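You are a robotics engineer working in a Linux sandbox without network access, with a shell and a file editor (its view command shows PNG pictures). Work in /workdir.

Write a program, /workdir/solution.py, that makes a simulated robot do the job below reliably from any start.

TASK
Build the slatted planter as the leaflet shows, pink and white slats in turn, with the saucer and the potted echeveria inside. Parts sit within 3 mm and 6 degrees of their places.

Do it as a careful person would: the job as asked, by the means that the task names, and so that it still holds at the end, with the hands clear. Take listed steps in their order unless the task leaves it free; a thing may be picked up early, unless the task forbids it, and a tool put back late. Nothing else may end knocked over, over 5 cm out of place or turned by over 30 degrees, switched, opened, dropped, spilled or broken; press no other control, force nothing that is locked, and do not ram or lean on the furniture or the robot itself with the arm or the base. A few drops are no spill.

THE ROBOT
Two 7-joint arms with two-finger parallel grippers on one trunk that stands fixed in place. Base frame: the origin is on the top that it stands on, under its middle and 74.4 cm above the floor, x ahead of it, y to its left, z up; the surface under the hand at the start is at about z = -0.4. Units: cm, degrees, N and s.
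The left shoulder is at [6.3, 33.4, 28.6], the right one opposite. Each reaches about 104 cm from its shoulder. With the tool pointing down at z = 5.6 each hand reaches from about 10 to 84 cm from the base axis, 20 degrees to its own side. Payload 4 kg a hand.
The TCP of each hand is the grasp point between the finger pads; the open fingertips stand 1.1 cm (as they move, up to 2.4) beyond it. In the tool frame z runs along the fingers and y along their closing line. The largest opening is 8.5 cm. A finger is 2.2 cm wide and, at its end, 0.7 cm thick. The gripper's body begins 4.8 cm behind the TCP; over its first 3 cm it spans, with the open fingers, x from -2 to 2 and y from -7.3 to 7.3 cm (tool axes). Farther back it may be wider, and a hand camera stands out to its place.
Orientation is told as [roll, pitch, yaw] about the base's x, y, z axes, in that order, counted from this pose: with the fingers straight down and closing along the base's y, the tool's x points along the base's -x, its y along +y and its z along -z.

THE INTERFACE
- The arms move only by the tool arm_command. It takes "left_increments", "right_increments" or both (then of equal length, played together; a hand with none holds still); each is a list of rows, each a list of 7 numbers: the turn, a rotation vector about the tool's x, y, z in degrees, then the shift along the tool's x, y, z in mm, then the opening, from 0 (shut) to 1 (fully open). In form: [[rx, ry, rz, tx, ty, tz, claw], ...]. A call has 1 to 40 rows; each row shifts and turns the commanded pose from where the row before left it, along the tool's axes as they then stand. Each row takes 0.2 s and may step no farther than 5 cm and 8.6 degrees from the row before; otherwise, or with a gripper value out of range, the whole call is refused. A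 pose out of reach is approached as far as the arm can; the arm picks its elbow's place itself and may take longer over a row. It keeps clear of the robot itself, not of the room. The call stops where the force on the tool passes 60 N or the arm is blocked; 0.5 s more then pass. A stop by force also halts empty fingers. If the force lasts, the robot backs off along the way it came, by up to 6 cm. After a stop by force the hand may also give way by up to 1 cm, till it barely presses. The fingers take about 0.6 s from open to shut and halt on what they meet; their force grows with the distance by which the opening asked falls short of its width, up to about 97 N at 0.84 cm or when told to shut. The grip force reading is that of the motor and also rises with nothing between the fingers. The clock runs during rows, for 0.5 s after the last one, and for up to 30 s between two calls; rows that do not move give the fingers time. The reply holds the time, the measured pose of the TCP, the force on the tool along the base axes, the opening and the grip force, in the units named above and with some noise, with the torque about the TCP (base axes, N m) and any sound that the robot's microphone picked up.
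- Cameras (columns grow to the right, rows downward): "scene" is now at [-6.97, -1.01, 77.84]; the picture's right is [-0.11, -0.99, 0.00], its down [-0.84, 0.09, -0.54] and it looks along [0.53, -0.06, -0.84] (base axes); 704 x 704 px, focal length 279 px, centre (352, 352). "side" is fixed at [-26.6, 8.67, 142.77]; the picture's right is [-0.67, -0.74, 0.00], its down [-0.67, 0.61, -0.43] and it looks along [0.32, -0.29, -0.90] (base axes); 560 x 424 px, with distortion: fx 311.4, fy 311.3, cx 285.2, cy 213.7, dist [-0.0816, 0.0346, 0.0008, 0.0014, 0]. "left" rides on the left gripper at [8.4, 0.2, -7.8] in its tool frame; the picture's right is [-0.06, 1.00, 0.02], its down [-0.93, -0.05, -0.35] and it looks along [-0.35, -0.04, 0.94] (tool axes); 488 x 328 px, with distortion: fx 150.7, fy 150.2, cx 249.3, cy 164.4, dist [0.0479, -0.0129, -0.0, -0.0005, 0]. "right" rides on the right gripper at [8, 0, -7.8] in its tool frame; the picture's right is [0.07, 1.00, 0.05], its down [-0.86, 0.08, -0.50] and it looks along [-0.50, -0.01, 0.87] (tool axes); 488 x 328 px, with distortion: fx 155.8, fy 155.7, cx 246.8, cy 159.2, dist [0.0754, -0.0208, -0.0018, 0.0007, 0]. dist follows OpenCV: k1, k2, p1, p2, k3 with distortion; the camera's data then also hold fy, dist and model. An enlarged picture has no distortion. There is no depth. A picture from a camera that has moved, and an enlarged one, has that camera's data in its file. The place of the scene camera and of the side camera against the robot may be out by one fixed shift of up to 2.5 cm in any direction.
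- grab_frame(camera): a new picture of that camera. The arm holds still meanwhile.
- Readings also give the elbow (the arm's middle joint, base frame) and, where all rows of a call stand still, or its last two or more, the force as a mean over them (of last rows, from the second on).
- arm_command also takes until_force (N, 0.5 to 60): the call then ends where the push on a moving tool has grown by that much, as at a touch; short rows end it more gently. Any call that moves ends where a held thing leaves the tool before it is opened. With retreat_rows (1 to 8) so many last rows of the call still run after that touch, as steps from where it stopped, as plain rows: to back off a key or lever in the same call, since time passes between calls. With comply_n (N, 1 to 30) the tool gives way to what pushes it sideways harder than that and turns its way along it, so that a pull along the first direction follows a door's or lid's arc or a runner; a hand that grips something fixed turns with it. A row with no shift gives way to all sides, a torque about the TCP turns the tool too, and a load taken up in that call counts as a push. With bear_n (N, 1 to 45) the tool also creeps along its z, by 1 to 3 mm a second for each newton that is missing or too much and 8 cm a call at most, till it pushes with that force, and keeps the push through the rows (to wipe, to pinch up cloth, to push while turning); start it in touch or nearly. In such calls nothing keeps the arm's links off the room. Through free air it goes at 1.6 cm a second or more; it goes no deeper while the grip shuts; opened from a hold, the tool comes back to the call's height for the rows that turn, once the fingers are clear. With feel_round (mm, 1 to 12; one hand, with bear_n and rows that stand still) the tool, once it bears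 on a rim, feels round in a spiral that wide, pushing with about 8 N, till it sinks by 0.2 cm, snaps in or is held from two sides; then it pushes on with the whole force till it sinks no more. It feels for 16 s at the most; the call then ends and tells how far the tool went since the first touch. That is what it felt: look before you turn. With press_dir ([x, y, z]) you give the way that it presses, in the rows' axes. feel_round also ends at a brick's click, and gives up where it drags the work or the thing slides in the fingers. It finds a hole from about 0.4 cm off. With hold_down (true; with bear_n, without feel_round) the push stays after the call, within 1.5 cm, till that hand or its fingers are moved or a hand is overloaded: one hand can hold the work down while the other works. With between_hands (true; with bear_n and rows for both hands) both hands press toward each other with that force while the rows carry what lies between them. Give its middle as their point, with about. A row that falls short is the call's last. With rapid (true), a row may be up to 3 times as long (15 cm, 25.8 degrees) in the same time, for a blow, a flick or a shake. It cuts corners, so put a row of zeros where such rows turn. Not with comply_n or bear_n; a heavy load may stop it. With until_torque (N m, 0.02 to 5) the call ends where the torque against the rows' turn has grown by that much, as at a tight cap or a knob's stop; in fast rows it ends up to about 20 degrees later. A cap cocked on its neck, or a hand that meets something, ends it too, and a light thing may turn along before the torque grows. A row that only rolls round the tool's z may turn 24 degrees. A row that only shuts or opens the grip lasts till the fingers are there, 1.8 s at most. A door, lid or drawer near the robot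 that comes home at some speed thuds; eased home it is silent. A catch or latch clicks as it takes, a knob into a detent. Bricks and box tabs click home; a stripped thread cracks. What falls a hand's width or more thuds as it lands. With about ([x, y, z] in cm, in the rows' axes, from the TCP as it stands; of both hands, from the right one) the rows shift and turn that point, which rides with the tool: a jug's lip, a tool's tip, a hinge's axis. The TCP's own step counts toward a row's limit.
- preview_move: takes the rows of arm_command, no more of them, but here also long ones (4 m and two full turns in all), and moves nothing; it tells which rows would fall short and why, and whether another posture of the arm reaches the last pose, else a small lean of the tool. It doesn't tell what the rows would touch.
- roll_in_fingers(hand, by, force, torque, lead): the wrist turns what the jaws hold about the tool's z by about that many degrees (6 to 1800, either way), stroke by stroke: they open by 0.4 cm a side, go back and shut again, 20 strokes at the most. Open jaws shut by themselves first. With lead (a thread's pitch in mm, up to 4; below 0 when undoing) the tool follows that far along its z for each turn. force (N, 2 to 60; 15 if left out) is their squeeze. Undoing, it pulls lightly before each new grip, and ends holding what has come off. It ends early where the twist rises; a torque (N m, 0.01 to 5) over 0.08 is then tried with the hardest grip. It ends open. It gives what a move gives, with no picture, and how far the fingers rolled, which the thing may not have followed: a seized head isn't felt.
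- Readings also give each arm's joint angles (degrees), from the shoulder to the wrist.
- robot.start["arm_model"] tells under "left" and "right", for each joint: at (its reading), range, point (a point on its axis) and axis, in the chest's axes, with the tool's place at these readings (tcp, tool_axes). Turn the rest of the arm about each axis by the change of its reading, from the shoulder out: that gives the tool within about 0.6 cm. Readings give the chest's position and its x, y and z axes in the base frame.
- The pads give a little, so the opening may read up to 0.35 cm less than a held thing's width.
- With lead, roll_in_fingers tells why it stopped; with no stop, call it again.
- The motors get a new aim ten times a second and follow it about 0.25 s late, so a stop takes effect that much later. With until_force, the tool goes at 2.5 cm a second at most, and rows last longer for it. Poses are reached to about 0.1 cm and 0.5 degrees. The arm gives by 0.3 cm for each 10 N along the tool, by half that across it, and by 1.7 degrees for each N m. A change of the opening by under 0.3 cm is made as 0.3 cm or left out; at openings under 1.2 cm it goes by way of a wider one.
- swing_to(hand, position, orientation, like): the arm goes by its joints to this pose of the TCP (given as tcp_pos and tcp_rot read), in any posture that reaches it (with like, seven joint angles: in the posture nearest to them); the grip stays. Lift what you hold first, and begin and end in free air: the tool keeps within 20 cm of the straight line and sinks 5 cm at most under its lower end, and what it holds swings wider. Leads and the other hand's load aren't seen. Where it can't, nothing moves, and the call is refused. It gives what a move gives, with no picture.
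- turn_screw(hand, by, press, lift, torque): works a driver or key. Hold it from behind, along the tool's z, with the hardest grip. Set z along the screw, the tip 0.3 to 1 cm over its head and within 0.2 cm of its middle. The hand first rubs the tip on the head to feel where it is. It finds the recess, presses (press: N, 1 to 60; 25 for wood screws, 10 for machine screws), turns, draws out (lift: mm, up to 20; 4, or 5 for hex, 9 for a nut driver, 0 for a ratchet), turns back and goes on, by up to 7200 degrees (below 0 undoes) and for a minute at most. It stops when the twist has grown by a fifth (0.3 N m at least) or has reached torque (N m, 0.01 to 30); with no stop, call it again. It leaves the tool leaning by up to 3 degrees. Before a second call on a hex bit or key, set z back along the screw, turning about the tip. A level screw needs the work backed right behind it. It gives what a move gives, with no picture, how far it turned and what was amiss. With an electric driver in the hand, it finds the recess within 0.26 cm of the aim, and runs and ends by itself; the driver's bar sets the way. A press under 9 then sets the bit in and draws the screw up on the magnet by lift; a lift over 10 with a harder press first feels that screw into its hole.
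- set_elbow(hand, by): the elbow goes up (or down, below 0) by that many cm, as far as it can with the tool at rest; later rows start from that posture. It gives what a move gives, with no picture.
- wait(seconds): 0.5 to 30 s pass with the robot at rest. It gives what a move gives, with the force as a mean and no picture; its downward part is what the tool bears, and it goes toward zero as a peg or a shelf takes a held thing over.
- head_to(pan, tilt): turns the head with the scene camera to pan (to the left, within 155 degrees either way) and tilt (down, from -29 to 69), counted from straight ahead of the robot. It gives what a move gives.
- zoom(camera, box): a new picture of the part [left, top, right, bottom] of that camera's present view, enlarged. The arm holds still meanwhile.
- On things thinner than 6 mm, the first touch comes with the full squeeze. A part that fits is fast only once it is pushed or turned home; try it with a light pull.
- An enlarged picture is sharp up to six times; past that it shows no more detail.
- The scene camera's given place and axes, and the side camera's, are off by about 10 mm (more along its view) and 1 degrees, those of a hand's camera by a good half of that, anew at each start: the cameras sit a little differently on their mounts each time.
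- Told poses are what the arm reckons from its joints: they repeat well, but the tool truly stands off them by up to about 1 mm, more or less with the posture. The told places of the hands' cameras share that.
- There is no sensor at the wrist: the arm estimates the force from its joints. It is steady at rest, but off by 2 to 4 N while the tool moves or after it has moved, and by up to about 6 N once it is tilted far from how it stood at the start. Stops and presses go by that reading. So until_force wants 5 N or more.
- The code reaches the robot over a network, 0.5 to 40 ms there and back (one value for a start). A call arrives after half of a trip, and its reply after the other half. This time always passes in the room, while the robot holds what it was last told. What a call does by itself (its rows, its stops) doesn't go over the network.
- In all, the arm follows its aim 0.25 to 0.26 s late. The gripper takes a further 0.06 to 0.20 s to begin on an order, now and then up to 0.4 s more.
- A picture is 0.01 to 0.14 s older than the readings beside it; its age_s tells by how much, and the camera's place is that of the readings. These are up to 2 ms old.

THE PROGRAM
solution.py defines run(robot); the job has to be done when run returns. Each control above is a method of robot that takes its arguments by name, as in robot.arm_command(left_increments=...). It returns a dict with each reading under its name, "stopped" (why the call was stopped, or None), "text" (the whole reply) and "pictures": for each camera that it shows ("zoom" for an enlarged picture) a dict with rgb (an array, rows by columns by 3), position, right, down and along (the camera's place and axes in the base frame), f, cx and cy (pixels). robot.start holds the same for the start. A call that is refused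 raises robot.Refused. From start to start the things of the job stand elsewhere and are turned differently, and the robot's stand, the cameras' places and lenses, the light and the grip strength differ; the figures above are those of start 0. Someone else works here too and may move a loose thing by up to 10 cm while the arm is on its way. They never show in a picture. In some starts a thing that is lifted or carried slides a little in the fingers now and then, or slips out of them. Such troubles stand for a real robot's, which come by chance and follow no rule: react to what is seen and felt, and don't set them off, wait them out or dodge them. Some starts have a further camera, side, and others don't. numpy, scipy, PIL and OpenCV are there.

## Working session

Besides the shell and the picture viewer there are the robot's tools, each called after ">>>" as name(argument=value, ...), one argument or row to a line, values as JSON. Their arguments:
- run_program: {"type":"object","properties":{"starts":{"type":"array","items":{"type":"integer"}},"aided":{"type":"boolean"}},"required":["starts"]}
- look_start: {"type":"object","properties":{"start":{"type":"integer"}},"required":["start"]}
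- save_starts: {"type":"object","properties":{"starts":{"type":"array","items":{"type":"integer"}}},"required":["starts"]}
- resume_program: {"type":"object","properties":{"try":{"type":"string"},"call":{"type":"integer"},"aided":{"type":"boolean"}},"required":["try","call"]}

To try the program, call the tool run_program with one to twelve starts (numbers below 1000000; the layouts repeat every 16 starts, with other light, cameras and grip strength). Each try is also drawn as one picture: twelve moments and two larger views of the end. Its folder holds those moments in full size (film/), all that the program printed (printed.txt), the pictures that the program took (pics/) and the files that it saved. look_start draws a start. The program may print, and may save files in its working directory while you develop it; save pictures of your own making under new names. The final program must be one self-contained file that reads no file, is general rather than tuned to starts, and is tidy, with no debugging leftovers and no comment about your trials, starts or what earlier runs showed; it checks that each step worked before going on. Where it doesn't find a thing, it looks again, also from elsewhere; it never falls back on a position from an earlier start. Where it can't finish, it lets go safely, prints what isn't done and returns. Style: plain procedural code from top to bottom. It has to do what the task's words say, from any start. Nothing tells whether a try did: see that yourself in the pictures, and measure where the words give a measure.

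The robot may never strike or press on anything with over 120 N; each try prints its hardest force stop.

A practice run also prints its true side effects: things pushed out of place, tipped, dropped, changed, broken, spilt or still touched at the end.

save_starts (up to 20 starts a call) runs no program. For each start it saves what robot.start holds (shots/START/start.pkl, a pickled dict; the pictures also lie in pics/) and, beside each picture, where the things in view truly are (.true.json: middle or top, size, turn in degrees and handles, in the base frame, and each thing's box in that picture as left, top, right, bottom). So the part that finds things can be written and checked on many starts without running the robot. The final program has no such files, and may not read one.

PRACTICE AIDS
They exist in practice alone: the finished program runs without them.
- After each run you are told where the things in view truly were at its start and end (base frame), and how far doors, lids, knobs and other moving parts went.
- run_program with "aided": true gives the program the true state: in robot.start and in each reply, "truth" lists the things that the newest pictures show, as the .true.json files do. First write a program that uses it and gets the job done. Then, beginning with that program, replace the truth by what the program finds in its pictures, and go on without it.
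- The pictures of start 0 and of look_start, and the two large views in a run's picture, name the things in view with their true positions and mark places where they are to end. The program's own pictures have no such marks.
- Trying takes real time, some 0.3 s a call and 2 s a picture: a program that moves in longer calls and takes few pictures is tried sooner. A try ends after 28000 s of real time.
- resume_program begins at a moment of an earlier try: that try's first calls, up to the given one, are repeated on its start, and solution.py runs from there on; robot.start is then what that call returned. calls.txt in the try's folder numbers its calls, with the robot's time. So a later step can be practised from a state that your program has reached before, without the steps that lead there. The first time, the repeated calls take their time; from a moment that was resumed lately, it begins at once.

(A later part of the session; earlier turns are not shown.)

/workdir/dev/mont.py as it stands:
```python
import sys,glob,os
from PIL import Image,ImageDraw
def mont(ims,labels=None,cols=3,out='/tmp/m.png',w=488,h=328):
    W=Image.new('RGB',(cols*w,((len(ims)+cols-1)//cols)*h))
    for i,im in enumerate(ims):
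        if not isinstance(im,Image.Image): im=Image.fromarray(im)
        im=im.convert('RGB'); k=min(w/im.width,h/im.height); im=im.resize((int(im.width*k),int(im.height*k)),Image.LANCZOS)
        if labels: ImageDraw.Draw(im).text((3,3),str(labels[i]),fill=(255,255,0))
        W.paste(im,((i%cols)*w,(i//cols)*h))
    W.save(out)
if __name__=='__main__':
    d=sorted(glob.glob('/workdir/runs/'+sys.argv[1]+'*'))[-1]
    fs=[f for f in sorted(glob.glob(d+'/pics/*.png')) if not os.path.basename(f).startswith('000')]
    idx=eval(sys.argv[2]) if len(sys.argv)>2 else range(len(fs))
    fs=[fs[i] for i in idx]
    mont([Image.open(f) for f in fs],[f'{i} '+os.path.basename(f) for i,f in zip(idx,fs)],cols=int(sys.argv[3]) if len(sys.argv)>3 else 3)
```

```bash
cd /workdir/dev && cat p1.py; cat hook.py drop.py sd.py res.py v.py
```

```text
"""Builds the slatted planter: saucer, pink slats, white slats, top ring, potted echeveria.

Lengths are in cm and angles in degrees. A pose is a 4 x 4 matrix in the base frame.
Parts are found by fitting edge models of them to enlarged pictures.
"""
from itertools import combinations, product

import cv2
import numpy as np
from scipy.optimize import least_squares
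from scipy.spatial import cKDTree
from scipy.spatial.transform import Rotation

# Proportions of the kit. Its true size is measured at each start.
PLATE_R, BASE_H, BASE_BORE, BASE_DEPTH = 5.05, 1.7, 3.045, 1.0
RING_H, RING_BORE = 1.0, 3.036
SLOT_R, BASE_SLOT, RING_SLOT = 3.913, (1.745, 0.593), (1.783, 0.625)
SLAT_W, SLAT_T, SLAT_L = 2.55, 0.577, 6.78
TENON_W, TENON_L, CHAMFER_W, CHAMFER_L = 1.715, 1.04, 0.188, 0.32
RACK_L, RACK_W, RACK_H, RACK_PITCH = 17.0, 2.83, 1.4, 4.01
SAUCER_R, SAUCER_BORE, SAUCER_H, SAUCER_FLOOR = 2.8, 2.52, 2.1, 0.3
POT_R, POT_BORE, POT_COLLAR, POT_NECK, POT_FOOT, POT_H, PLANT_H = 2.706, 2.39, 1.73, 2.52, 1.96, 8.1, 2.3
BOARD_L, BOARD_W, BOARD_H, BOARD_BACK = 80.0, 29.5, 0.9, 3.8

# Each colour's hue, the hue's leeway and its least strength, in log(red / green) and log(blue / green)
# against the board.
HUES = {'wood': (-54, 22, 0.27), 'pink': (8, 26, 0.25), 'blue': (125, 35, 0.18), 'clay': (-33, 16, 0.42)}

FULL_OPENING = 8.5
CRUISE = 14.5  # an empty hand travels this high over the board
TOUCH = 8  # the push, in N, that counts as a touch
SURE = 0.45  # the share of a model's edges that has to show in the pictures

SIDE = {'left': 1, 'right': -1}
OTHER = {'left': 'right', 'right': 'left'}
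X, Y, Z = np.eye(3)
inv = np.linalg.inv
norm = np.linalg.norm


# ---------------------------------------------------------------- geometry

def shift(*offset):
    pose = np.eye(4)
    pose[:3, 3] = np.ravel(offset)
    return pose


def turn(vector):
    """The pose that turns by a rotation vector."""
    pose = np.eye(4)
    pose[:3, :3] = cv2.Rodrigues(np.radians(np.array(vector, float)))[0]
    return pose


def pointing_down(position, yaw):
    return shift(position) @ turn(Z * yaw) @ turn(Y * 180)


def yaw_of(tool):
    return heading(tool[:, 1]) - 90


def turn_of(pose):
    return Rotation.from_matrix(pose[:3, :3]).as_rotvec(degrees=True)


def nudged(pose, offset, vector=(0, 0, 0)):
    """The pose shifted, and turned about its own origin, along the base axes."""
    return shift(pose[:3, 3] + offset) @ turn(vector) @ shift(-pose[:3, 3]) @ pose


def gap(pose, goal):
    """The shift and the turn that lead from one pose to another, as six numbers."""
    return np.r_[goal[:3, 3] - pose[:3, 3], turn_of(goal @ inv(pose))]


def carry(pose, points):
    return np.asarray(points, float) @ pose[:3, :3].T + pose[:3, 3]


def unit(vectors):
    return vectors / np.maximum(norm(vectors, axis=-1, keepdims=True), 1e-9)


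def wrap(angle, period=360):
    return (angle + period / 2) % period - period / 2


def heading(vector):
    return np.degrees(np.arctan2(vector[1], vector[0]))


def between(a, b):
    return np.degrees(np.arccos(np.clip(unit(a) @ unit(b), -1, 1)))


def swing(a, b):
    """The shortest rotation vector that takes direction a to direction b."""
    return unit(np.cross(a, b)) * between(a, b)


def circle(radius, z, count=32, phase=0.0):
    angles = (np.arange(count) + phase) * 2 * np.pi / count
    return np.c_[radius * np.cos(angles), radius * np.sin(angles), np.full(count, float(z))]


def grid(*axes):
    return np.stack(np.meshgrid(*axes, indexing='ij'), -1).reshape(-1, len(axes)).astype(float)


def steps(reach, step):
    count = int(round(reach / step))
    return np.arange(-count, count + 1) * step


# ---------------------------------------------------------------- models of the parts
# An edge sample is a row of: point, tangent, the normals of its two faces, and a flag
# that it shows only as an outline. A box is a pair of its pose and its half sizes.

def edge(a, b, face1, face2, count, outline=False):
    a, b = np.array(a, float), np.array(b, float)
    points = a + np.outer((np.arange(count) + 0.75) / (count + 0.5), b - a)
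    return np.c_[points, np.tile(np.r_[unit(b - a), face1, face2, outline], (count, 1))]


def rim(corners, count, face=Z, hole=False, outline=False):
    """The edges round a level face, or round a hole in it; corners run anticlockwise."""
    return np.vstack([edge(a, b, face, unit(np.cross(b - a, Z)) * (-1 if hole else 1), count, outline)
                      for a, b in zip(corners, np.roll(corners, -1, 0))])


def flanks(top, bottom, count, outline=False):
    """The upright edges of a prism or cone."""
    faces = unit(np.cross(np.roll(top, -1, 0) - top, top - bottom))
    return np.vstack([edge(a, b, f, g, count, outline)
                      for a, b, f, g in zip(top, bottom, faces, np.roll(faces, 1, 0))])


def oblong(length, width, z):
    return np.array([[x * length / 2, y * width / 2, z] for x, y in ((1, 1), (-1, 1), (-1, -1), (1, -1))])


def box(low, high, pose=np.eye(4)):
    low, high = np.array(low, float), np.array(high, float)
    return pose @ shift((low + high) / 2), abs(high - low) / 2


def round_wall(inner, outer, bottom, top, count=8):
    half = outer * np.tan(np.pi / count)
    return [box((inner, -half, bottom), (outer, half, top), turn(Z * 360 * k / count)) for k in range(count)]


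def slot_frame(k, scale):
    """Slot k in the frame of the base or ring; its x runs along the slot."""
    return turn(Z * 45 * k) @ shift(SLOT_R * scale, 0, 0) @ turn(Z * 90)


def plate_model(height, bore, slot):
    top = circle(PLATE_R / np.cos(np.pi / 8), 0, 8, 0.5)
    edges = [rim(top, 10, outline=True), rim(circle(bore, 0, 64), 1, hole=True)]
    edges += [rim(carry(slot_frame(k, 1), oblong(*slot, 0)), 4, hole=True) for k in range(8)]
    paint = np.vstack([circle(4.65, 0, 16), circle(3.4, 0, 8, 0.5)])
    return edges, round_wall(bore, PLATE_R, -height, 0), paint


def slat_model():
    end, shoulder = SLAT_L / 2, SLAT_L / 2 - TENON_L
    edges = [flanks(oblong(SLAT_W, SLAT_T, shoulder), oblong(SLAT_W, SLAT_T, -shoulder), 12)]
    for way in (1, -1):
        root, neck = oblong(TENON_W, SLAT_T, way * shoulder), oblong(TENON_W, SLAT_T, way * (end - CHAMFER_L))
        tip = oblong(TENON_W - 2 * CHAMFER_W, SLAT_T - 2 * CHAMFER_W, way * end)
        outer = oblong(SLAT_W, SLAT_T, way * shoulder)
        walls = np.array([Y, -X, -Y, X])
        slopes = unit(walls * CHAMFER_L + way * Z * CHAMFER_W)
        for i, j in ((0, 1), (1, 2), (2, 3), (3, 0)):
            edges += [edge(tip[i], tip[j], way * Z, slopes[i], 2 if i % 2 else 5),
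                      edge(neck[i], neck[j], walls[i], slopes[i], 3 if i % 2 else 5),
                      edge(root[j], neck[j], walls[i], walls[j], 2),
                      edge(root[i], outer[i], way * Z, Y * np.sign(root[i, 1]), 2)]
            if i % 2:
                edges.append(edge(outer[i], outer[j], way * Z, walls[i], 4))
    body, tenons = np.array([SLAT_W / 2, SLAT_T / 2, shoulder]), np.array([TENON_W / 2, SLAT_T / 2, end - CHAMFER_L])
    paint = np.vstack([grid([-0.95, 0, 0.95], [0], steps(2, 1)), grid([-0.5, 0.5], [0], [-3, 3])])
    return edges, [box(-body, body), box(-tenons, tenons)], paint


def rack_model():
    solid = box((-RACK_L / 2, -RACK_W / 2, -RACK_H), (RACK_L / 2, RACK_W / 2, 0))
    return [rim(oblong(RACK_L, RACK_W, 0), 16)], [solid], grid(steps(8, 2), [-0.9, 0.9], [0])


def saucer_model():
    top, bottom = circle(SAUCER_R, -0.05, 64), circle(SAUCER_R, SAUCER_FLOOR - SAUCER_H, 64)
    edges = [rim(top, 1), rim(circle(SAUCER_BORE, -0.05, 64), 1, hole=True),
             rim(bottom, 1, -Z, outline=True), flanks(top, bottom, 4, True)]
    boxes = round_wall(SAUCER_BORE, SAUCER_R - 0.08, -SAUCER_H, -0.05, 12)
    boxes += round_wall(0, SAUCER_BORE, -SAUCER_H, SAUCER_FLOOR - SAUCER_H)
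    return edges, boxes, np.vstack([circle(2.55, 0, 16), circle(2.0, 0, 8)])


def pot_model():
    top, collar = circle(POT_R, -0.03, 64), circle(POT_R, -POT_COLLAR, 64)
    neck, foot = circle(POT_NECK, -POT_COLLAR, 64), circle(POT_FOOT, -POT_H, 64)
    edges = [rim(top, 1, outline=True), rim(circle(POT_BORE, -0.03, 64), 1, hole=True, outline=True),
             rim(collar, 1, -Z, outline=True), rim(foot, 1, -Z, outline=True),
             flanks(top, collar, 3, True), flanks(neck, foot, 12, True)]
    boxes = round_wall(0, POT_R - 0.1, -POT_COLLAR, -0.1, 12) + round_wall(0, 1.9, 0, PLANT_H - 0.7)
    for share in (0, 1 / 3, 2 / 3):
        low = -POT_H + share * (POT_H - POT_COLLAR)
        boxes += round_wall(0, 0.92 * (POT_FOOT + share * (POT_NECK - POT_FOOT)), low, -POT_COLLAR)
    boxes.append(box((-0.9, -0.9, 0), (0.9, 0.9, PLANT_H)))
    return edges, boxes, np.vstack([circle(2.5, -0.6, 12), circle(2.0, -5, 12), circle(1.6, -7.5, 16)])


def skin(boxes, spacing=0.45):
    """Points that cover the faces of the boxes."""
    points = []
    for pose, half in boxes:
        inside = grid(*[np.linspace(-h, h, int(2 * h / spacing) + 2) for h in half])
        points.append(carry(pose, inside[(abs(inside) > half - 1e-6).any(1)]))
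    points = np.vstack(points)
    return points[np.unique(np.round(points / (spacing / 2)), axis=0, return_index=True)[1]]


def placed(pose, boxes):
    return [(pose @ own, half) for own, half in boxes]


def joined(members):
    """One model out of pairs of a model and its pose."""
    edges = [np.c_[carry(pose, model['edges'][:, :3]), model['edges'][:, 3:12] @ np.kron(np.eye(3), pose[:3, :3].T),
                   model['edges'][:, 12]] for model, pose in members]
    return {'edges': np.vstack(edges), 'boxes': sum((placed(pose, model['boxes']) for model, pose in members), []),
            'skin': np.vstack([carry(pose, model['skin']) for model, pose in members])}


def rack_places(scale):
    """The poses of the four slats in a rack's frame."""
    return [shift(k * RACK_PITCH * scale, 0, (SLAT_L / 2 - BASE_DEPTH) * scale) for k in (-1.5, -0.5, 0.5, 1.5)]


def make_models(scale):
    shapes = {'base': plate_model(BASE_H, BASE_BORE, BASE_SLOT), 'ring': plate_model(RING_H, RING_BORE, RING_SLOT),
              'slat': slat_model(), 'rack': rack_model(), 'saucer': saucer_model(), 'pot': pot_model()}
    models = {}
    for kind, (edges, boxes, paint) in shapes.items():
        edges = np.vstack(edges)
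        edges[:, :3] *= scale
        boxes = [(nudged(pose, pose[:3, 3] * (scale - 1)), half * scale) for pose, half in boxes]
        models[kind] = {'edges': edges, 'boxes': boxes, 'paint': paint * scale, 'skin': skin(boxes)}
    models['base']['paint'] = np.vstack([models['base']['paint'], circle(1.4, 0, 16)])
    cleats = [box((5.2, -1.85, -BASE_H), (5.85, 1.85, -0.6), turn(Z * yaw)) for yaw in range(0, 360, 90)]
    models['cleats'] = {'skin': skin(cleats) * scale}
    models['full rack'] = joined([(models['rack'], np.eye(4))] + [(models['slat'], p) for p in rack_places(scale)])
    return models


def bounds(model):
    """The box round a model."""
    return box(model['skin'].min(0), model['skin'].max(0))


def fingertip(opening):
    """How far the fingertips stand beyond the TCP; they swing on links as they open."""
    return np.sqrt(5.8 ** 2 - (opening / 2 - 0.6) ** 2) - 3.41


def gripper_boxes(opening):
    """The gripper's body, fingers and links in the tool frame."""
    tip, pad = fingertip(opening), opening / 2
    boxes = [box((-2, -6.2 - 0.26 * pad, -10), (2, 6.2 + 0.26 * pad, -6.3)), box((-2, -4, -6.3), (2, 4, -4.8))]
    for way in (1, -1):
        joint, knuckle = np.array([[0, way * (pad + 2.55), tip - 5.1], [0, way * (5.5 + 0.2 * pad), -6.35 - 0.56 * pad]])
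        link = shift(joint) @ turn(swing(Z, knuckle - joint))
        boxes += [box((-1.1, way * pad, tip - 3.8), (1.1, way * (pad + 0.72), tip)),
                  box((-0.75, way * pad, tip - 3.8), (0.75, way * (pad + 1.3), tip - 0.5)),
                  box((-1.9, way * pad, -6.3), (1.9, way * (pad + 1.5), tip - 3.8)),
                  box((-1.4, way * pad, -6.3), (1.4, way * (pad + 2.2), tip - 4.1)),
                  box((-1.4, -0.8, -0.6), (1.4, 0.8, norm(knuckle - joint)), link)]
    return boxes


def hand_boxes(opening):
    """The gripper with the wrist and the camera."""
    return gripper_boxes(opening) + [box((-4.6, -4.6, -30), (4.6, 4.6, -7.8)), box((3, -2.5, -13), (11.5, 2.5, -6.5))]




# ======== development hook
import pickle, time, traceback
np.set_printoptions(precision=2, suppress=True, linewidth=220)
DEV = {'views': [], 'lines': [], 'depth': 0, 'job': None}
def say(*a):
    j = DEV['job']; DEV['lines'].append('%6.1f v%-3d ' % (j['now']['t'] if j else 0, len(DEV['views'])) + ' ' * DEV['depth'] + ' '.join(str(x) for x in a))
def p6(T): return np.r_[T[:3, 3], turn_of(T)]
def brief(x):
    if isinstance(x, dict) and 'kind' in x: return '%s/%s@%s' % (x['kind'], x['colour'], x['pose'][:3, 3])
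    if isinstance(x, dict) and 'hold' in x: return 'grip(%s w%.2f o%.1f %s)' % (p6(turn(Y*180) @ x['hold']).round(1), x['width'], x['opening'], x['use'])
    if isinstance(x, dict): return '.'
    if isinstance(x, np.ndarray): return str(p6(x) if x.shape == (4, 4) else x if x.size < 7 else '..')
    if isinstance(x, tuple): return '(' + ' '.join(brief(y) for y in x) + ')'
    if isinstance(x, list): return '[%d]' % len(x)
    if isinstance(x, float): return '%.2f' % x
    return str(x)
def traced(name, before=False):
    f = globals()[name]
    def g(*a, **k):
        args = ' '.join(brief(x) for x in a if isinstance(x, str) or (isinstance(x, dict) and 'kind' in x))
        if before: say('>', name, args)
        DEV['depth'] += 1; t = time.process_time()
        try: r = f(*a, **k)
        finally: DEV['depth'] -= 1
        say(name, args, '->', brief(r), 'cpu%.0f' % (time.process_time() - t) if time.process_time() - t > 2 else '')
        return r
    globals()[name] = g
def after(name, fn):
    f = globals()[name]
    def g(*a, **k):
        pre = [dict(x) if isinstance(x, dict) else x for x in a]
        r = f(*a, **k); fn(r, pre, *a, **k); return r
    globals()[name] = g
def _look(v, pre, job, cam, point, radius):
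    v['id'] = len(DEV['views'])
    DEV['views'].append(dict(pic=DEV['pic'], pose=v['pose'], board=v['board'], hides=v['hides'], cam=cam, fits=[], scale=job['scale'],
        parts=[dict(p) for p in job['parts']], tool={h: tool_pose(job, h) for h in SIDE}, t=job['now']['t'], truth=DEV.get('truth'),
        by=[f.name for f in traceback.extract_stack() if f.name not in ('g', '_look')][-3:]))
def _fit(r, pre, views, model, *a, **k):
    for v in views: DEV['views'][v['id']]['fits'].append((next((n for n, m in DEV['job']['models'].items() if m is model), 'base'), DEV['views'][v['id']]['pose'] @ inv(v['pose']) @ r[0], r[1]))
def _truth(part):
    n = {'slat': 'slat', 'pot': 'echev', 'ring': 'top ring', 'saucer': 'saucer', 'base': 'planter base'}[part['kind']]
    c = middle_of(DEV['job'], part); T = [x for x in DEV.get('truth') or [] if n in x['name']]
    if not T: return ''
    t = min(T, key=lambda x: norm(x['centre'] - c)); return 'TRUE-EST %s tilt %s' % (t['centre'] - c, t['tilt'])
def _held(r, pre, job, hand, part):
    say('held', r, 'change', gap(pre[2]['held'], part['held']), 'shares', np.array([f[2] for f in DEV['views'][-1]['fits']]), 'w', job['now'][hand + '_grip_width'], job['now'][hand + '_finger_force'], _truth(part))
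def _move(r, pre, job, hand, *goals, **k):
    n = job['now']
    g = gap(job['aim'][hand], tool_pose(job, hand))
    if norm(g[:3]) > 0.3: say('off', g)
    if not r and 'as much as was asked' not in str(n['stopped']):
        say('MOVE FAILED', hand, brief(goals[-1]) if goals else '', 'at', brief(tool_pose(job, hand)), n[hand + '_joint angles'], str(n['stopped'])[:90], [x[:70] for x in n if x not in job['robot'].start and 'mean' not in x][:3])
def _planter(r, pre, job, views, skip):
    say('planter', r, gap(DEV.setdefault('B', job['base']['pose']), job['base']['pose'])[[0, 1, 5]], np.array([f[2] for f in DEV['views'][-1]['fits']]))
def _seated(r, pre, job, hand, parts):
    say('seated', r, [(str(gap(p['pose'], f[1])), round(f[2], 2)) for p in parts[:1] for f in sorted([f for f in DEV['views'][-1]['fits'] if f[0] == p['kind']], key=lambda f: -f[2])[:1]], _truth(parts[0]))
after('make_view', lambda r, pre, pic, *a: DEV.update(pic=pic)); after('look', _look); after('fit', _fit); after('measure_held', _held)
after('move', _move); after('measure_planter', _planter); after('is_seated', _seated); after('begin', lambda r, *a: DEV.update(job=r))
for n in 'match spot_upright calibrate solve_mount find_slats choose_grip close_on lower_into carry_to identify likely_places'.split(): traced(n)
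for n in 'survey install seek hand_over set_aside make_room'.split(): traced(n, True)
class Spy:
    def __init__(s, r): s.r = r
    def __getattr__(s, n):
        f = getattr(s.r, n)
        if n not in ('zoom', 'swing_to'): return f
        def g(**k):
            try: r = f(**k)
            except s.r.Refused as e: say('REFUSED', n, str(e)[:150]); raise
            DEV['truth'] = r.get('truth'); return r
        return g
_run = run
def run(robot):
    try: _run(Spy(robot))
    except Exception: say(traceback.format_exc()); print('CRASH')
    finally:
        pickle.dump(DEV['views'], open('log.pkl', 'wb')); open('trace.txt', 'w').write('\n'.join(DEV['lines']) + '\n')


# ======== development harness: lets parts go in mid-carry, to practise the recovery
RNG = None
CHANCE = {'slat': 1.0, 'saucer': 1.0, 'ring': 1.0, 'pot': 1.0}
_carry, _move0 = carry_to, move
def carry_to(job, hand, part, goal):
    global RNG, move
    RNG = RNG or np.random.default_rng(int(abs(job['base']['pose'][2, 3]) * 1e6))
    if part.get('dropped') or traceback.extract_stack()[-2].name != 'build_in': return _carry(job, hand, part, goal)
    part['dropped'] = True
    if RNG.random() > CHANCE[part['kind']]: return _carry(job, hand, part, goal)
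    leg, count = int(RNG.random() < 0.45), [0]
    def fake(job, hand, *goals, stride=4.0, **k):
        count[0] += 1
        if count[0] - 1 != leg: return _move0(job, hand, *goals, stride=stride, **k)
        poses = [job['aim'][hand]] + route(job, hand, job['aim'][hand], goals[0], stride)
        n = min(36, int(RNG.integers(min(2, len(poses) - 1), len(poses))))
        poses = (poses + poses[-1:] * 3)[:n + 3]
        rows = [np.r_[turn_of(s), 10 * s[:3, 3], (job['opening'][hand] if i < n - 1 else part['width'] + 0.5) / FULL_OPENING].tolist() for i, s in enumerate(inv(poses[:-1]) @ poses[1:])]
        job['robot'].arm_command(**{hand + '_increments': rows})
        job['now'] = job['robot'].wait(seconds=0.5)
        job['aim'][hand] = tool_pose(job, hand); _move0(job, hand, rest=2)
        say('TESTDROP', leg, 'left the tool at', brief(job['aim'][hand]))
        return False
    move = fake
    try: return _carry(job, hand, part, goal)
    finally: move = _move0
_install = install
def install(job, part):
    if not _install(job, part):
        print('FAILED', name_of(part), part['pose'][:3, 3], 'lost' if part.get('lost') else '', 'v%d' % len(DEV['views']))
        for p in job['parts']: p['skip'] = True
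    return True
_todo = still_to_do
def still_to_do(job): return [p for p in _todo(job) if not p.get('skip')]
_print = print
def print(*a):
    if 'slipped' not in str(a[0]): _print(*a)
# sd.py RUNNO: one line per install with its event letters
import sys,glob,re
tot=ok=0
for d in sorted(glob.glob('/workdir/runs/%s_*'%sys.argv[1]),key=lambda d:int(d.split('start')[1])):
    out=[];ev='';cur=''
    for l in open(d+'/trace.txt'):
        l=re.sub(r'\s+',' ',l).strip()
        if '> install' in l: cur=l.split()[1]+' '+l.split()[4].split('@')[0]; ev=''
        elif 'TESTDROP' in l: ev+='d'
        elif 'left the tool' in l: ev+='D'
        elif 'MOVE FAILED' in l: ev+='!'
        elif 'REFUSED' in l: ev+='R'
        elif '> seek' in l: ev+='s'
        elif '> set_aside' in l: ev+='a'
        elif '> hand_over' in l: ev+='h'
        elif '> drag' in l: ev+='g'
        elif '> make_room' in l: ev+='m'
        elif 'close_on' in l: ev+='c' if 'True' in l else 'C'
        elif 'seated False' in l: ev+='U'
        elif re.search(r'choose_grip.*None',l) and not ev.endswith('N'): ev+='N'
        elif 'lower_into' in l and abs(float(l.split()[-1]))>.3: ev+='j'
        elif 'Error' in l: out.append(l)
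        elif re.match(r'\S+ \S+ install',l):
            good='True' in l; tot+=1; ok+=good
            if not good or not re.fullmatch(r's?c([dD]s(ca)?c(hc)?)*',ev): out.append('%s %s %s%s'%(cur,ev,l.split()[1],'' if good else ' FAIL'))
    print(d.split('_')[-1],' | '.join(out))
print(ok,'of',tot)
# res.py RUN:VIEW ... : writes state.py (dev only) that restores the job as it was at that view; prints the call numbers
exec(open('/workdir/dev/off.py').read())
import base64,zlib
S={}
for a in sys.argv[1:]:
    r,i=a.split(':'); i=int(i); L=load(r); i%=len(L); l=L[i]
    calls=[c.split() for c in open(rundir(r)+'/calls.txt') if c.split()[-1]=='zoom']
    errors={x['cam']:inv(camera_pose(x['pic']))@x['pose'] for x in L[:i+1]}
    for x in L[i+1:]:
        if x['cam']=='scene': errors['scene']=inv(camera_pose(x['pic']))@x['pose']
    board={x['cam']:x['board'] for x in L if x['board'] is not None}
    S[l['t']]=dict(parts=l['parts'],scale=l['scale'],errors=errors,board=board)
    print(rundir(r).split('/')[-1],'call',calls[i-len(L)][0],calls[i-len(L)][1],l['t'])
def plain(x):
    if isinstance(x,dict): return {k:plain(v) for k,v in x.items()}
    if isinstance(x,(list,tuple)): return [plain(v) for v in x]
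    if isinstance(x,np.ndarray): return A(x)
    return x.item() if isinstance(x,np.generic) else x
class A:
    def __init__(s,x): s.x=x
    def __repr__(s): return 'np.array(%r)'%s.x.tolist()
open('/workdir/dev/state.py','w').write('''

STATES = %r
_begin0 = begin
def begin(robot):
    robot.start['pictures'] = {c: robot.grab_frame(camera=c)['pictures'][c] for c in ('left', 'right', 'scene')}
    robot.start.setdefault('arm_model', %r)
    job = _begin0(robot)
    for h in SIDE: job['opening'][h] = min(8.5, job['now'][h + '_grip_width'])
    return job
def survey(job):
    s = STATES[min(STATES, key=lambda t: abs(t - job['now']['t']))]
    job.update(s, base=s['parts'][0], models=make_models(s['scale']))
    for p in job['parts']:
        p.pop('failed', None)
        if p['pose'][2, 3] > board_level(job) + 6 and p['kind'] == 'slat': p['first'] = p['lost'] = True
        if abs(p['pose'][2, 2]) < 0.99: p['first'] = True
    if 'scene' not in job['board']:
        view = look_from_head(job, 36 * X, 46); learn_board(job, 'scene', view, 35 * X + grid(steps(12, 0.5), steps(32, 0.5), [0]))
    job['loose'] = [id(p) for p in job['parts'] if 'seat' not in p]
_todo0 = still_to_do
def still_to_do(job):
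    return [p for p in _todo0(job) if p.get('first') or id(p) not in job['loose']]
'''%(plain(S),plain(pickle.load(open('/workdir/shots/0/start.pkl','rb'))['arm_model'])))
# v.py "START:ids START:ids" [cols] [colour] : views with their best fit -> /tmp/m.png   (view id = the vN in trace minus 1)
exec(open('/workdir/dev/off.py').read())
ims=[];lb=[]
for a in sys.argv[1].split():
  r,ids=a.split(':'); L=load(r)
  for i in eval('['+ids+']'):
    l=L[i]; M=make_models(l['scale']); v=viewof(l); best={}
    for k,p,s in l['fits']:
        if s>best.get(k,(0,0))[1]: best[k]=(p,s)
    ims.append(draw(l['pic'],v,[(M[k],p) for k,(p,s) in best.items()])); lb.append('%s:%d %s %s %s'%(r,i,l['cam'],l['by'][-2:],{k:round(float(s),2) for k,(p,s) in best.items()}))
    if len(sys.argv)>3: ims.append((colour_map(v,sys.argv[3])*255).astype(np.uint8)); lb.append('')
mont(ims,lb,cols=int(sys.argv[2]) if len(sys.argv)>2 else 3,w=400,h=269)
```

```bash
cd /workdir/dev && cat p2.py; cat off.py ed.py; ls /workdir/runs | tail -14
```

```text
# ---------------------------------------------------------------- fitting models to pictures

def make_view(picture, pose, board):
    """A picture with its camera's pose, its colour slopes and the board's colour in that camera."""
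    image = np.log(cv2.GaussianBlur(picture['rgb'].astype(np.float32), (0, 0), 1.0) + 15)
    return {'image': image, 'pose': pose, 'f': picture['f'], 'board': board, 'hides': [],
            'centre': np.array([picture['cx'], picture['cy']]) - 0.5,
            'slopes': [cv2.Sobel(image, cv2.CV_32F, dx, 1 - dx, scale=1 / 8) for dx in (1, 0)]}


def project(view, points):
    local = (points - view['pose'][:3, 3]) @ view['pose'][:3, :3]
    return view['centre'] + view['f'] * local[..., :2] / np.maximum(local[..., 2:], 0.1)


def on_level(view, pixels, height):
    """Where the pixels' rays come down to this height."""
    flat = (pixels - view['centre']) / view['f']
    rays = np.concatenate([flat, np.ones_like(flat[..., :1])], -1) @ view['pose'][:3, :3].T
    return view['pose'][:3, 3] + rays * (height - view['pose'][2, 3]) / np.minimum(rays[..., 2:], -1e-3)


def in_frame(view, pixels, margin=3):
    return ((pixels >= margin) & (pixels < np.array(view['image'].shape[1::-1]) - margin)).all(-1)


def pixels_per_cm(view, point):
    return view['f'] / max(3.0, (point - view['pose'][:3, 3]) @ view['pose'][:3, 2])


def pick(image, pixels):
    """The image's values at the nearest pixels."""
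    spots = np.clip(np.rint(pixels).astype(int), 0, np.array(image.shape[1::-1]) - 1)
    return image[spots[..., 1], spots[..., 0]]


def colour_map(view, colour):
    """How well each pixel matches the colour, from 0 to 1."""
    shade = view['image'] - view['board']
    red, blue = shade[..., 0] - shade[..., 1], shade[..., 2] - shade[..., 1]
    strength = np.hypot(red, blue)
    if colour == 'white':  # it is warmer than the board, but less so where it is very bright
        light = shade.mean(-1)
        warmth = red - blue + 0.3 * np.maximum(light - 0.25, 0)
        return np.clip(np.min([(warmth - 0.05) / 0.06, (0.32 - strength) / 0.08, (light + 0.8) / 0.2], 0), 0, 1)
    hue, leeway, least = HUES[colour]
    off = abs(wrap(heading((red, blue)) - hue))
    return np.clip(2.5 - 2 * off / leeway, 0, 1) * np.clip(3 * strength / least - 2.5, 0, 1)


def hidden(eye, points, boxes):
    """Which of the points lie behind one of the boxes, as seen from the eye."""
    if not boxes or not len(points):
        return np.zeros(len(points), bool)
    poses = np.array([pose for pose, _ in boxes])
    halves = np.array([half for _, half in boxes])[:, None] - 0.02
    origins = (points[None] - poses[:, None, :3, 3]) @ poses[:, :3, :3]
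    rays = unit(eye - points)[None] @ poses[:, :3, :3] + 1e-9
    a, b = (-halves - origins) / rays, (halves - origins) / rays
    enter, leave = np.minimum(a, b).max(2), np.maximum(a, b).min(2)
    return ((enter < leave) & (leave > 0.15) & (leave < norm(eye - points, axis=1))).any(0)


def visible_edges(view, model, pose, others):
    edges = model['edges']
    eye = carry(inv(pose), view['pose'][:3, 3])
    sight = unit(eye - edges[:, :3])
    front1, front2 = (sight * edges[:, 6:9]).sum(1) > 0, (sight * edges[:, 9:12]).sum(1) > 0
    edges = edges[np.where(edges[:, 12] > 0, front1 != front2, front1 | front2)]
    edges = edges[~hidden(eye, edges[:, :3], model['boxes'])]
    points = carry(pose, edges[:, :3])
    return edges[in_frame(view, project(view, points)) & ~hidden(view['pose'][:3, 3], points, others + view['hides'])]


def edges_in_picture(view, edges, pose):
    """The samples' places in the room and in the picture, and the edges' normals in the picture."""
    points = carry(pose, edges[:, :3])
    pixels = project(view, points)
    along = unit(project(view, carry(pose, edges[:, :3] + 0.01 * edges[:, 3:6])) - pixels)
    return points, pixels, along[:, ::-1] * (1, -1)


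def nearest_edges(view, pixels, normals, reach):
    """How far along each normal the picture shows an edge, and how clearly (0 to 1)."""
    offsets = steps(reach + 1, 1)
    along = normals[:, ::-1] * (1, -1)
    slope_x = slope_y = 0
    for aside in (-2, 0, 2):
        spots = (pixels[:, None] + offsets[:, None] * normals[:, None] + aside * along[:, None]).astype(np.float32)
        slope_x = slope_x + cv2.remap(view['slopes'][0], spots, None, cv2.INTER_LINEAR) / 3
        slope_y = slope_y + cv2.remap(view['slopes'][1], spots, None, cv2.INTER_LINEAR) / 3
    across = norm(slope_x * normals[:, None, :1] + slope_y * normals[:, None, 1:], axis=2)
    askew = norm(slope_x * along[:, None, :1] + slope_y * along[:, None, 1:], axis=2)[:, 1:-1]
    before, middle, after = across[:, :-2], across[:, 1:-1], across[:, 2:]
    clear = ((middle >= before) & (middle > after) & (middle > 0.01) & (middle > 1.7 * askew)) * middle / (middle + 0.03)
    best = np.arange(len(pixels)), np.argmax(clear * np.exp(-(offsets[1:-1] / reach) ** 2), 1)
    fraction = (before[best] - after[best]) / np.minimum(2 * (before[best] + after[best] - 2 * middle[best]), -1e-9)
    return offsets[1:-1][best[1]] + np.clip(fraction, -0.5, 0.5), clear[best]


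def fit(views, model, pose, spread, others=(), reach=0.25):
    """Refines a pose by the pictures' edges; gives it and the share of the model's edges that are seen there.

    spread tells how far the true pose may lie from the given one: three shifts and three turns.
    """
    expected, stiffness, share = pose, 1 / np.array(spread, float) ** 2, 0.0
    for step, part in enumerate((1, 1, 0.7, 0.5, 0.35, 0.25, 0.2, 0.2)):
        if step in (0, 3):
            seen = [visible_edges(view, model, pose, list(others)) for view in views]
        matrix, pull, hits = np.diag(stiffness), stiffness * gap(pose, expected), []
        for view, edges in zip(views, seen):
            if not len(edges):
                continue
            points, pixels, normals = edges_in_picture(view, edges, pose)
            density = pixels_per_cm(view, pose[:3, 3])
            window = max(2.5, 0.06 * density, reach * part * density)
            misses, clear = nearest_edges(view, pixels, normals, window)
            rates = np.stack([((project(view, points + 0.01 * axis) - pixels) * normals).sum(1) * 100
                              for axis in (X, Y, Z)], 1)
            rates = np.c_[rates, np.radians(np.cross(points - pose[:3, 3], rates))]
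            weights = clear / (1 + (misses / (0.4 * window)) ** 2) / (0.8 * window) ** 2
            matrix += rates.T @ (rates * weights[:, None])
            pull += rates.T @ (weights * misses)
            hits.append((clear > 0) & (abs(misses) < max(1.3, 0.035 * density)))
        if not hits:
            return pose, 0.0
        change = np.linalg.solve(matrix, pull)
        pose = nudged(pose, change[:3], change[3:])
        hits = np.concatenate(hits)
        share = hits.sum() / max(len(hits), 25)
    return pose, share


def edge_maps(view, slack):
    """For eight directions, how near each pixel is to an edge that faces that way."""
    size = max(1, int(round(slack)))
    if size not in view:
        slope_x, slope_y = view['slopes']
        across = [norm(slope_x * np.cos(a) + slope_y * np.sin(a), axis=2) for a in np.arange(8) * np.pi / 8]
        disc = cv2.getStructuringElement(cv2.MORPH_ELLIPSE, (size | 1, size | 1))
        maps = [np.maximum(across[k] - across[k - 4] - 0.005, 0) for k in range(8)]
        view[size] = np.array([cv2.GaussianBlur(cv2.dilate(m / (m + 0.03), disc), (0, 0), size / 2) for m in maps],
                              np.float32)
    return view[size]


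def search(views, model, poses, offsets, slack, colour=None, others=(), keep=3):
    """Tries the poses at all the offsets; gives the best few that differ from each other."""
    scores = np.zeros((len(poses), len(offsets)))
    for view in views:
        maps = edge_maps(view, slack * pixels_per_cm(view, poses[0][:3, 3]))
        paint = colour_map(view, colour) if colour else None
        for row, pose in zip(scores, poses):
            edges = visible_edges(view, model, pose, list(others))
            points, _, normals = edges_in_picture(view, edges[::1 + len(edges) // 160], pose)
            ways = np.rint(np.arctan2(normals[:, 1], normals[:, 0]) * 8 / np.pi).astype(int) % 8
            pixels = project(view, points + offsets[:, None])
            spots = np.clip(np.rint(pixels).astype(int), 0, np.array(maps.shape[:0:-1]) - 1)
            row += (maps[ways, spots[..., 1], spots[..., 0]] * in_frame(view, pixels)).sum(1) / max(len(points), 25)
            if colour:
                row += 0.4 * pick(paint, project(view, carry(pose, model['paint']) + offsets[:, None])).mean(1)
    found = []
    for index in np.argsort(-scores, axis=None)[:300]:
        pose = shift(offsets[index % len(offsets)]) @ poses[index // len(offsets)]
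        if all(norm(gap(pose, other) * (1, 1, 1, 0.05, 0.05, 0.05)) > 2.1 * slack for other in found):
            found.append(pose)
            if len(found) == keep:
                break
    return found


def colour_share(views, model, pose, colour, others=()):
    """The share of the part's visible surface that has the colour."""
    values = []
    for view in views:
        points = carry(pose, model['paint'])
        pixels = project(view, points)
        pixels = pixels[in_frame(view, pixels) & ~hidden(view['pose'][:3, 3], points, list(others) + view['hides'])]
        values += list(colour_map({'image': pick(view['image'], pixels), 'board': view['board']}, colour))
    return np.mean(values) if values else 0.0


def colour_spots(view, model, colour, height, count):
    """The places on the table where an upright part best matches the picture's colours."""
    places = grid(np.arange(8, 66, 0.5), np.arange(-56, 56, 0.5), [height])
    pixels = project(view, model['paint'] + places[:, None])
    scores = (pick(cv2.blur(colour_map(view, colour), (3, 3)), pixels) * in_frame(view, pixels)).mean(1)
    spots = []
    while len(spots) < count and scores.max() > 0.2:
        spots.append(places[np.argmax(scores)])
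        scores[norm(places - spots[-1], axis=1) < 5] = 0
    return spots


def solve_mount(cameras, sightings):
    """From sightings of the base at scale 1: the camera's error on its mount, the base's pose and the kit's scale."""
    first = cameras[0] @ sightings[0]

    def unpack(v):
        return shift(v[:3]) @ turn(v[3:6]), shift(v[6:9]) @ turn(Z * v[9]), v[10]

    def misfit(v):
        error, base, scale = unpack(v)
        rows = [gap(base, camera @ error @ nudged(seen, seen[:3, 3] * (scale - 1))) / (0.03, 0.03, 0.04, 0.25, 0.25, 0.12)
                for camera, seen in zip(cameras, sightings)]
        return np.r_[np.ravel(rows), v[:3] / 1.2, v[3:6] / 0.6]

    result = least_squares(misfit, np.r_[np.zeros(6), first[:3, 3], heading(first[:, 0]), 1], loss='soft_l1')
    return (*unpack(result.x), np.sqrt(np.mean(result.fun ** 2)))


import sys,glob,pickle,json,time
sys.path.insert(0,'/workdir/dev')
exec(open('/workdir/dev/p1.py').read()+open('/workdir/dev/p2.py').read()+open('/workdir/dev/p3.py').read()+open('/workdir/dev/p4.py').read())
from mont import mont
def draw(pic,view,items,others=(),k=2):
    im=cv2.resize(pic['rgb'],None,fx=k,fy=k,interpolation=cv2.INTER_CUBIC)
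    for model,pose in items:
        for u in project(view,carry(pose,visible_edges(view,model,pose,list(others))[:,:3])):
            cv2.circle(im,tuple(int(x) for x in np.rint(((u+.5)*k-.5)*8)),10,(0,255,0),-1,cv2.LINE_AA,3)
    return im
def toolof(r,h):
    T=shift(r[h+'_tcp_pos']); T[:3,:3]=Rotation.from_euler('xyz',r[h+'_tcp_rot'],degrees=True).as_matrix()@np.diag([-1,1,-1]); return T
def told(p):
    T=shift(p['position']); T[:3,:3]=Rotation.from_matrix(np.c_[p['right'],p['down'],p['along']]).as_matrix(); return T
def truth(d):
    n=int(d.split('start')[1])%16
    T=json.load(open(f'/workdir/shots/{n}/pics/000_scene.true.json'))['things']; D={x['name']:x for x in T}
    s=D['planter project board']['size'][0]/80; b=D['planter base']
    z=(b['foot_top_z'][1]+b['foot_top_z'][0]+1.7*s+b['centre'][2]+.85*s)/3
    return shift(*b['centre'][:2],z)@turn(Z*wrap(b['yaw'],90)),s,T
np.set_printoptions(precision=2,suppress=True,linewidth=200)
def rundir(a):
    return sorted(glob.glob('/workdir/runs/'+(a if '_' in a else '*_start'+a)))[-1]
def load(a): return pickle.load(open(rundir(a)+'/log.pkl','rb'))
def viewof(l):
    v=make_view(l['pic'],l['pose'],l['board']); v['hides']=l['hides']; return v
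def jobof(l):
    P=[dict(p) for p in l['parts']]
    return dict(scale=l['scale'],models=make_models(l['scale']),parts=P,base=P[0],aim=dict(l['tool']),arms={h:(np.array([6,33.3*SIDE[h],28.6]),42.1,31.4,30.9) for h in SIDE})
def sub(f,old,new,n=1):
    p='/workdir/dev/'+f; s=open(p).read(); assert s.count(old)==n,(f,s.count(old),old[:60]); open(p,'w').write(s.replace(old,new))
def func(f,name,new):
    """replace top-level function by new text"""
    import re
    p='/workdir/dev/'+f; s=open(p).read(); a=s.index('def '+name+'('); m=re.search(r'\n\n\n(?=\S)|\n*\Z',s[a:])
    open(p,'w').write(s[:a]+new.strip('\n')+s[a+m.start():] if new.strip() else s[:a]+s[a+m.end():])
017_start206
018_start205
019_start208
019_start209
019_start210
019_start211
019_start212
019_start213
019_start214
019_start215
019_start218
019_start219
019_start222
019_start223
```

```bash
cd /workdir/runs && d=$(ls -d 019_*213); ls $d; grep -n "install ring" $d/trace.txt | head; awk '/> install ring/{f=1} f' $d/trace.txt | grep -v "^ *[0-9.]* v[0-9]* *match" | cut -c1-220 | head -70
```

```text
calls.txt
film
film.png
log.pkl
pics
printed.txt
solution.py
trace.txt
368:1045.1 v184 > install ring/wood@[40.99 10.27  2.07]
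429:1198.7 v210 install ring/wood@[40.99 10.27  2.07] -> True cpu23
453:1254.3 v223 > install ring/wood@[32.12 -6.56  8.11]
473:1263.2 v227 install ring/wood@[32.12 -6.56  8.11] -> True cpu2
1045.1 v184 > install ring/wood@[40.99 10.27  2.07]
1047.9 v186  planter True [-0.12  0.02  1.04] [0.8  0.8  0.33]
1047.9 v186  seated True [('[-0.01 -0.01 -0.    0.28 -0.07 -0.08]', np.float64(0.91))] TRUE-EST [-0.06  0.01  0.09] tilt 0
1047.9 v186  choose_grip ring/wood@[40.99 10.27  2.07] -> (0.82 left grip([  -2.7    2.7   -1.4   -0.    -0.  -135. ] w2.17 o3.8 build)) 
1054.7 v188  choose_grip ring/wood@[41.   10.26  2.07] -> (0.82 left grip([  -2.7    2.7   -1.4   -0.    -0.  -135. ] w2.17 o3.8 build)) 
1067.0 v189  close_on left ring/wood@[41.   10.26  2.07] -> True 
1073.3 v189   TESTDROP 1 left the tool at [ 35.24  -4.35  12.02 160.67 -79.76  -0.49]
1073.3 v189  carry_to left ring/wood@[41.   10.27  2.06] -> False 
1075.5 v189  > seek ring/wood@[32.15 -6.62 10.59]
1085.2 v190   spot_upright ring/wood@[32.15 -6.62  2.07] -> False 
1085.2 v190   likely_places ring/wood@[32.15 -6.62  2.07] -> [2] 
1089.9 v193   identify ring/wood@[32.15 -6.62  2.07] -> True cpu14
1089.9 v193  seek ring/wood@[32.15 -6.62 10.59] -> True cpu14
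1089.9 v193  choose_grip ring/wood@[34.33 -2.81  5.33] -> (6.35 right grip([  5.6   0.    0.5  69.3 -69.3 -69.3] w0.97 o2.6 pass)) 
1109.0 v195  choose_grip ring/wood@[34.3  -2.79  5.3 ] -> (6.39 right grip([  5.6   0.    0.5  69.3 -69.3 -69.3] w0.97 o2.6 pass)) 
1121.2 v196  close_on right ring/wood@[34.3  -2.79  5.3 ] -> True 
1121.2 v196  > hand_over right ring/wood@[34.3  -2.8   5.29]
1124.5 v196   carry_to right ring/wood@[34.3  -2.8   5.29] -> True 
1141.4 v199   close_on left ring/wood@[41.93 -2.37 13.33] -> True 
1149.5 v199  hand_over right ring/wood@[34.3  -2.8   5.29] -> left 
1149.5 v199  > set_aside left ring/wood@[41.93 -2.36 13.33]
1153.9 v199   carry_to left ring/wood@[41.93 -2.36 13.33] -> True 
1153.9 v200   held True change [-0.02 -0.03 -0.02 -0.05 -0.01 -0.14] shares [0.97 0.94 0.94 0.94] w 2.16 65.3 TRUE-EST [0.01 0.02 0.03] tilt 0
1162.4 v200  set_aside left ring/wood@[41.93 -2.36 13.33] -> None 
1165.8 v202  planter True [-0.16  0.01  0.76] [0.76 0.76 0.29]
1165.8 v202  seated True [('[ -6.86  -1.74  -0.02   0.12   0.51 -44.7 ]', np.float64(0.87))] TRUE-EST [0.07 0.04 0.1 ] tilt 0
1165.8 v202  choose_grip ring/wood@[42.    4.79  2.  ] -> (0.93 left grip([  -0.     3.8   -1.4   -0.    -0.  -180. ] w2.17 o3.8 build)) 
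1170.4 v204  choose_grip ring/wood@[41.97  4.78  1.73] -> (1.01 left grip([  -0.     3.8   -1.4   -0.    -0.  -180. ] w2.17 o3.8 build)) 
1183.0 v205  close_on left ring/wood@[41.97  4.78  1.73] -> True 
1186.9 v205  carry_to left ring/wood@[41.97  4.78  1.73] -> True 
1186.9 v206  held True change [ 0.03  0.09 -0.01 -0.05 -0.   -0.05] shares [0.98 0.95 0.95 0.95] w 2.16 59.5 TRUE-EST [-0.01 -0.02  0.04] tilt 0
1187.9 v207  held True change [-0.02  0.   -0.01  0.05 -0.    0.06] shares [0.97 0.96 0.96 0.96] w 2.16 59.8 TRUE-EST [ 0.06 -0.01  0.1 ] tilt 0
1187.9 v208  planter True [-0.2   0.03  0.81] [0.81 0.81 0.82]
1193.0 v208   off [ 0.04 -0.01  0.38 -0.14  0.22 -0.42]
1193.0 v208  lower_into left -> 0.03 
1194.8 v208  off [ 0.05 -0.    0.38 -0.14  0.22 -0.42]
1198.7 v210  planter True [-0.16  0.03  0.4 ] [0.9  0.9  0.38]
1198.7 v210  seated True [('[ 0.    0.    0.04 -0.16  0.22 -0.01]', np.float64(0.99))] TRUE-EST [0.02 0.   0.08] tilt 0
1198.7 v210 install ring/wood@[40.99 10.27  2.07] -> True cpu23
1198.7 v210 > install pot/clay@[ 31.09 -34.54   8.1 ]
1201.5 v212  planter True [-0.17  0.01  0.39] [0.9  0.9  0.38]
1201.5 v212  seated True [('[-0.    0.    0.   -0.02  0.21 -0.03]', np.float64(0.99))] TRUE-EST [0.03 0.01 0.08] tilt 0
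1201.5 v212  choose_grip pot/clay@[ 31.09 -34.54   8.1 ] -> (0.85 right grip([  -0.    -0.    -0.7   -0.    -0.  -180. ] w5.27 o8.3 build)) 
1213.8 v214  choose_grip pot/clay@[ 31.21 -34.29   8.24] -> (0.55 right grip([  -0.    -0.    -0.7   -0.    -0.  -180. ] w5.27 o8.3 build)) 
1225.1 v215  close_on right pot/clay@[ 31.21 -34.29   8.24] -> True 
1232.0 v215   TESTDROP 1 left the tool at [  32.05   -6.61   18.79 -162.42  -77.47    0.21]
1232.0 v215  carry_to right pot/clay@[ 31.21 -34.29   8.25] -> False 
1234.4 v215  > seek pot/clay@[32.04 -6.55 18.07]
1236.1 v216   spot_upright pot/clay@[32.04 -6.55  8.1 ] -> False 
1236.1 v216   likely_places pot/clay@[32.04 -6.55  8.1 ] -> [2] 
1241.1 v219   identify pot/clay@[32.04 -6.55  8.1 ] -> True cpu5
1241.1 v219  seek pot/clay@[32.04 -6.55 18.07] -> True cpu5
1248.3 v221  planter False [-0.17  0.01  0.39] [0.38 0.38 0.31 0.38 0.29]
1254.3 v223  planter False [-0.17  0.01  0.39] [0.36 0.4  0.29 0.36 0.31]
1254.3 v223  seated False [('[ 0. -0. -0.  0. -0. -0.]', np.float64(0.98))] TRUE-EST [-0.05  0.   -0.03] tilt 7
1254.3 v223 install pot/clay@[ 31.09 -34.54   8.1 ] -> True cpu12
1254.3 v223 > install ring/wood@[32.12 -6.56  8.11]
1257.7 v225  planter False [-0.17  0.01  0.39] [0.28 0.28 0.23 0.28 0.15]
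1263.2 v227  planter False [-0.17  0.01  0.39] [0.25 0.25 0.2  0.25 0.15]
1263.2 v227  seated False [('[  -2.46    1.44    0.25    1.09    1.56 -134.81]', np.float64(0.79))] TRUE-EST [ 0.08 -0.03 -0.34] tilt 0
1263.2 v227 install ring/wood@[32.12 -6.56  8.11] -> True cpu2
1263.2 v227 > install slat/pink@[ 31.56 -10.37   4.79]
1263.2 v227  > seek slat/pink@[ 31.56 -10.37   4.79]
1265.4 v228   likely_places slat/pink@[ 31.56 -10.37   4.79] -> [0] 
1270.4 v229   likely_places slat/pink@[ 31.56 -10.37   4.79] -> [0] 
1274.7 v230   likely_places slat/pink@[ 31.56 -10.37   4.79] -> [0] 
1282.8 v231   likely_places slat/pink@[ 31.56 -10.37   4.79] -> [0] 
1289.6 v232   likely_places slat/pink@[ 31.56 -10.37   4.79] -> [2] 
1295.5 v235   identify slat/pink@[ 31.56 -10.37   4.79] -> False cpu9
1309.2 v238   identify slat/pink@[ 31.56 -10.37   4.79] -> True cpu12
```

```bash
cd /workdir/dev && python v.py "019_start213:216,217,218,219,220,221" 3; cat ../runs/019_start213/printed.txt | tail -5
```

```text
FAILED pink slat [33.27 -8.59  1.56] lost v260
The planter is built.
```

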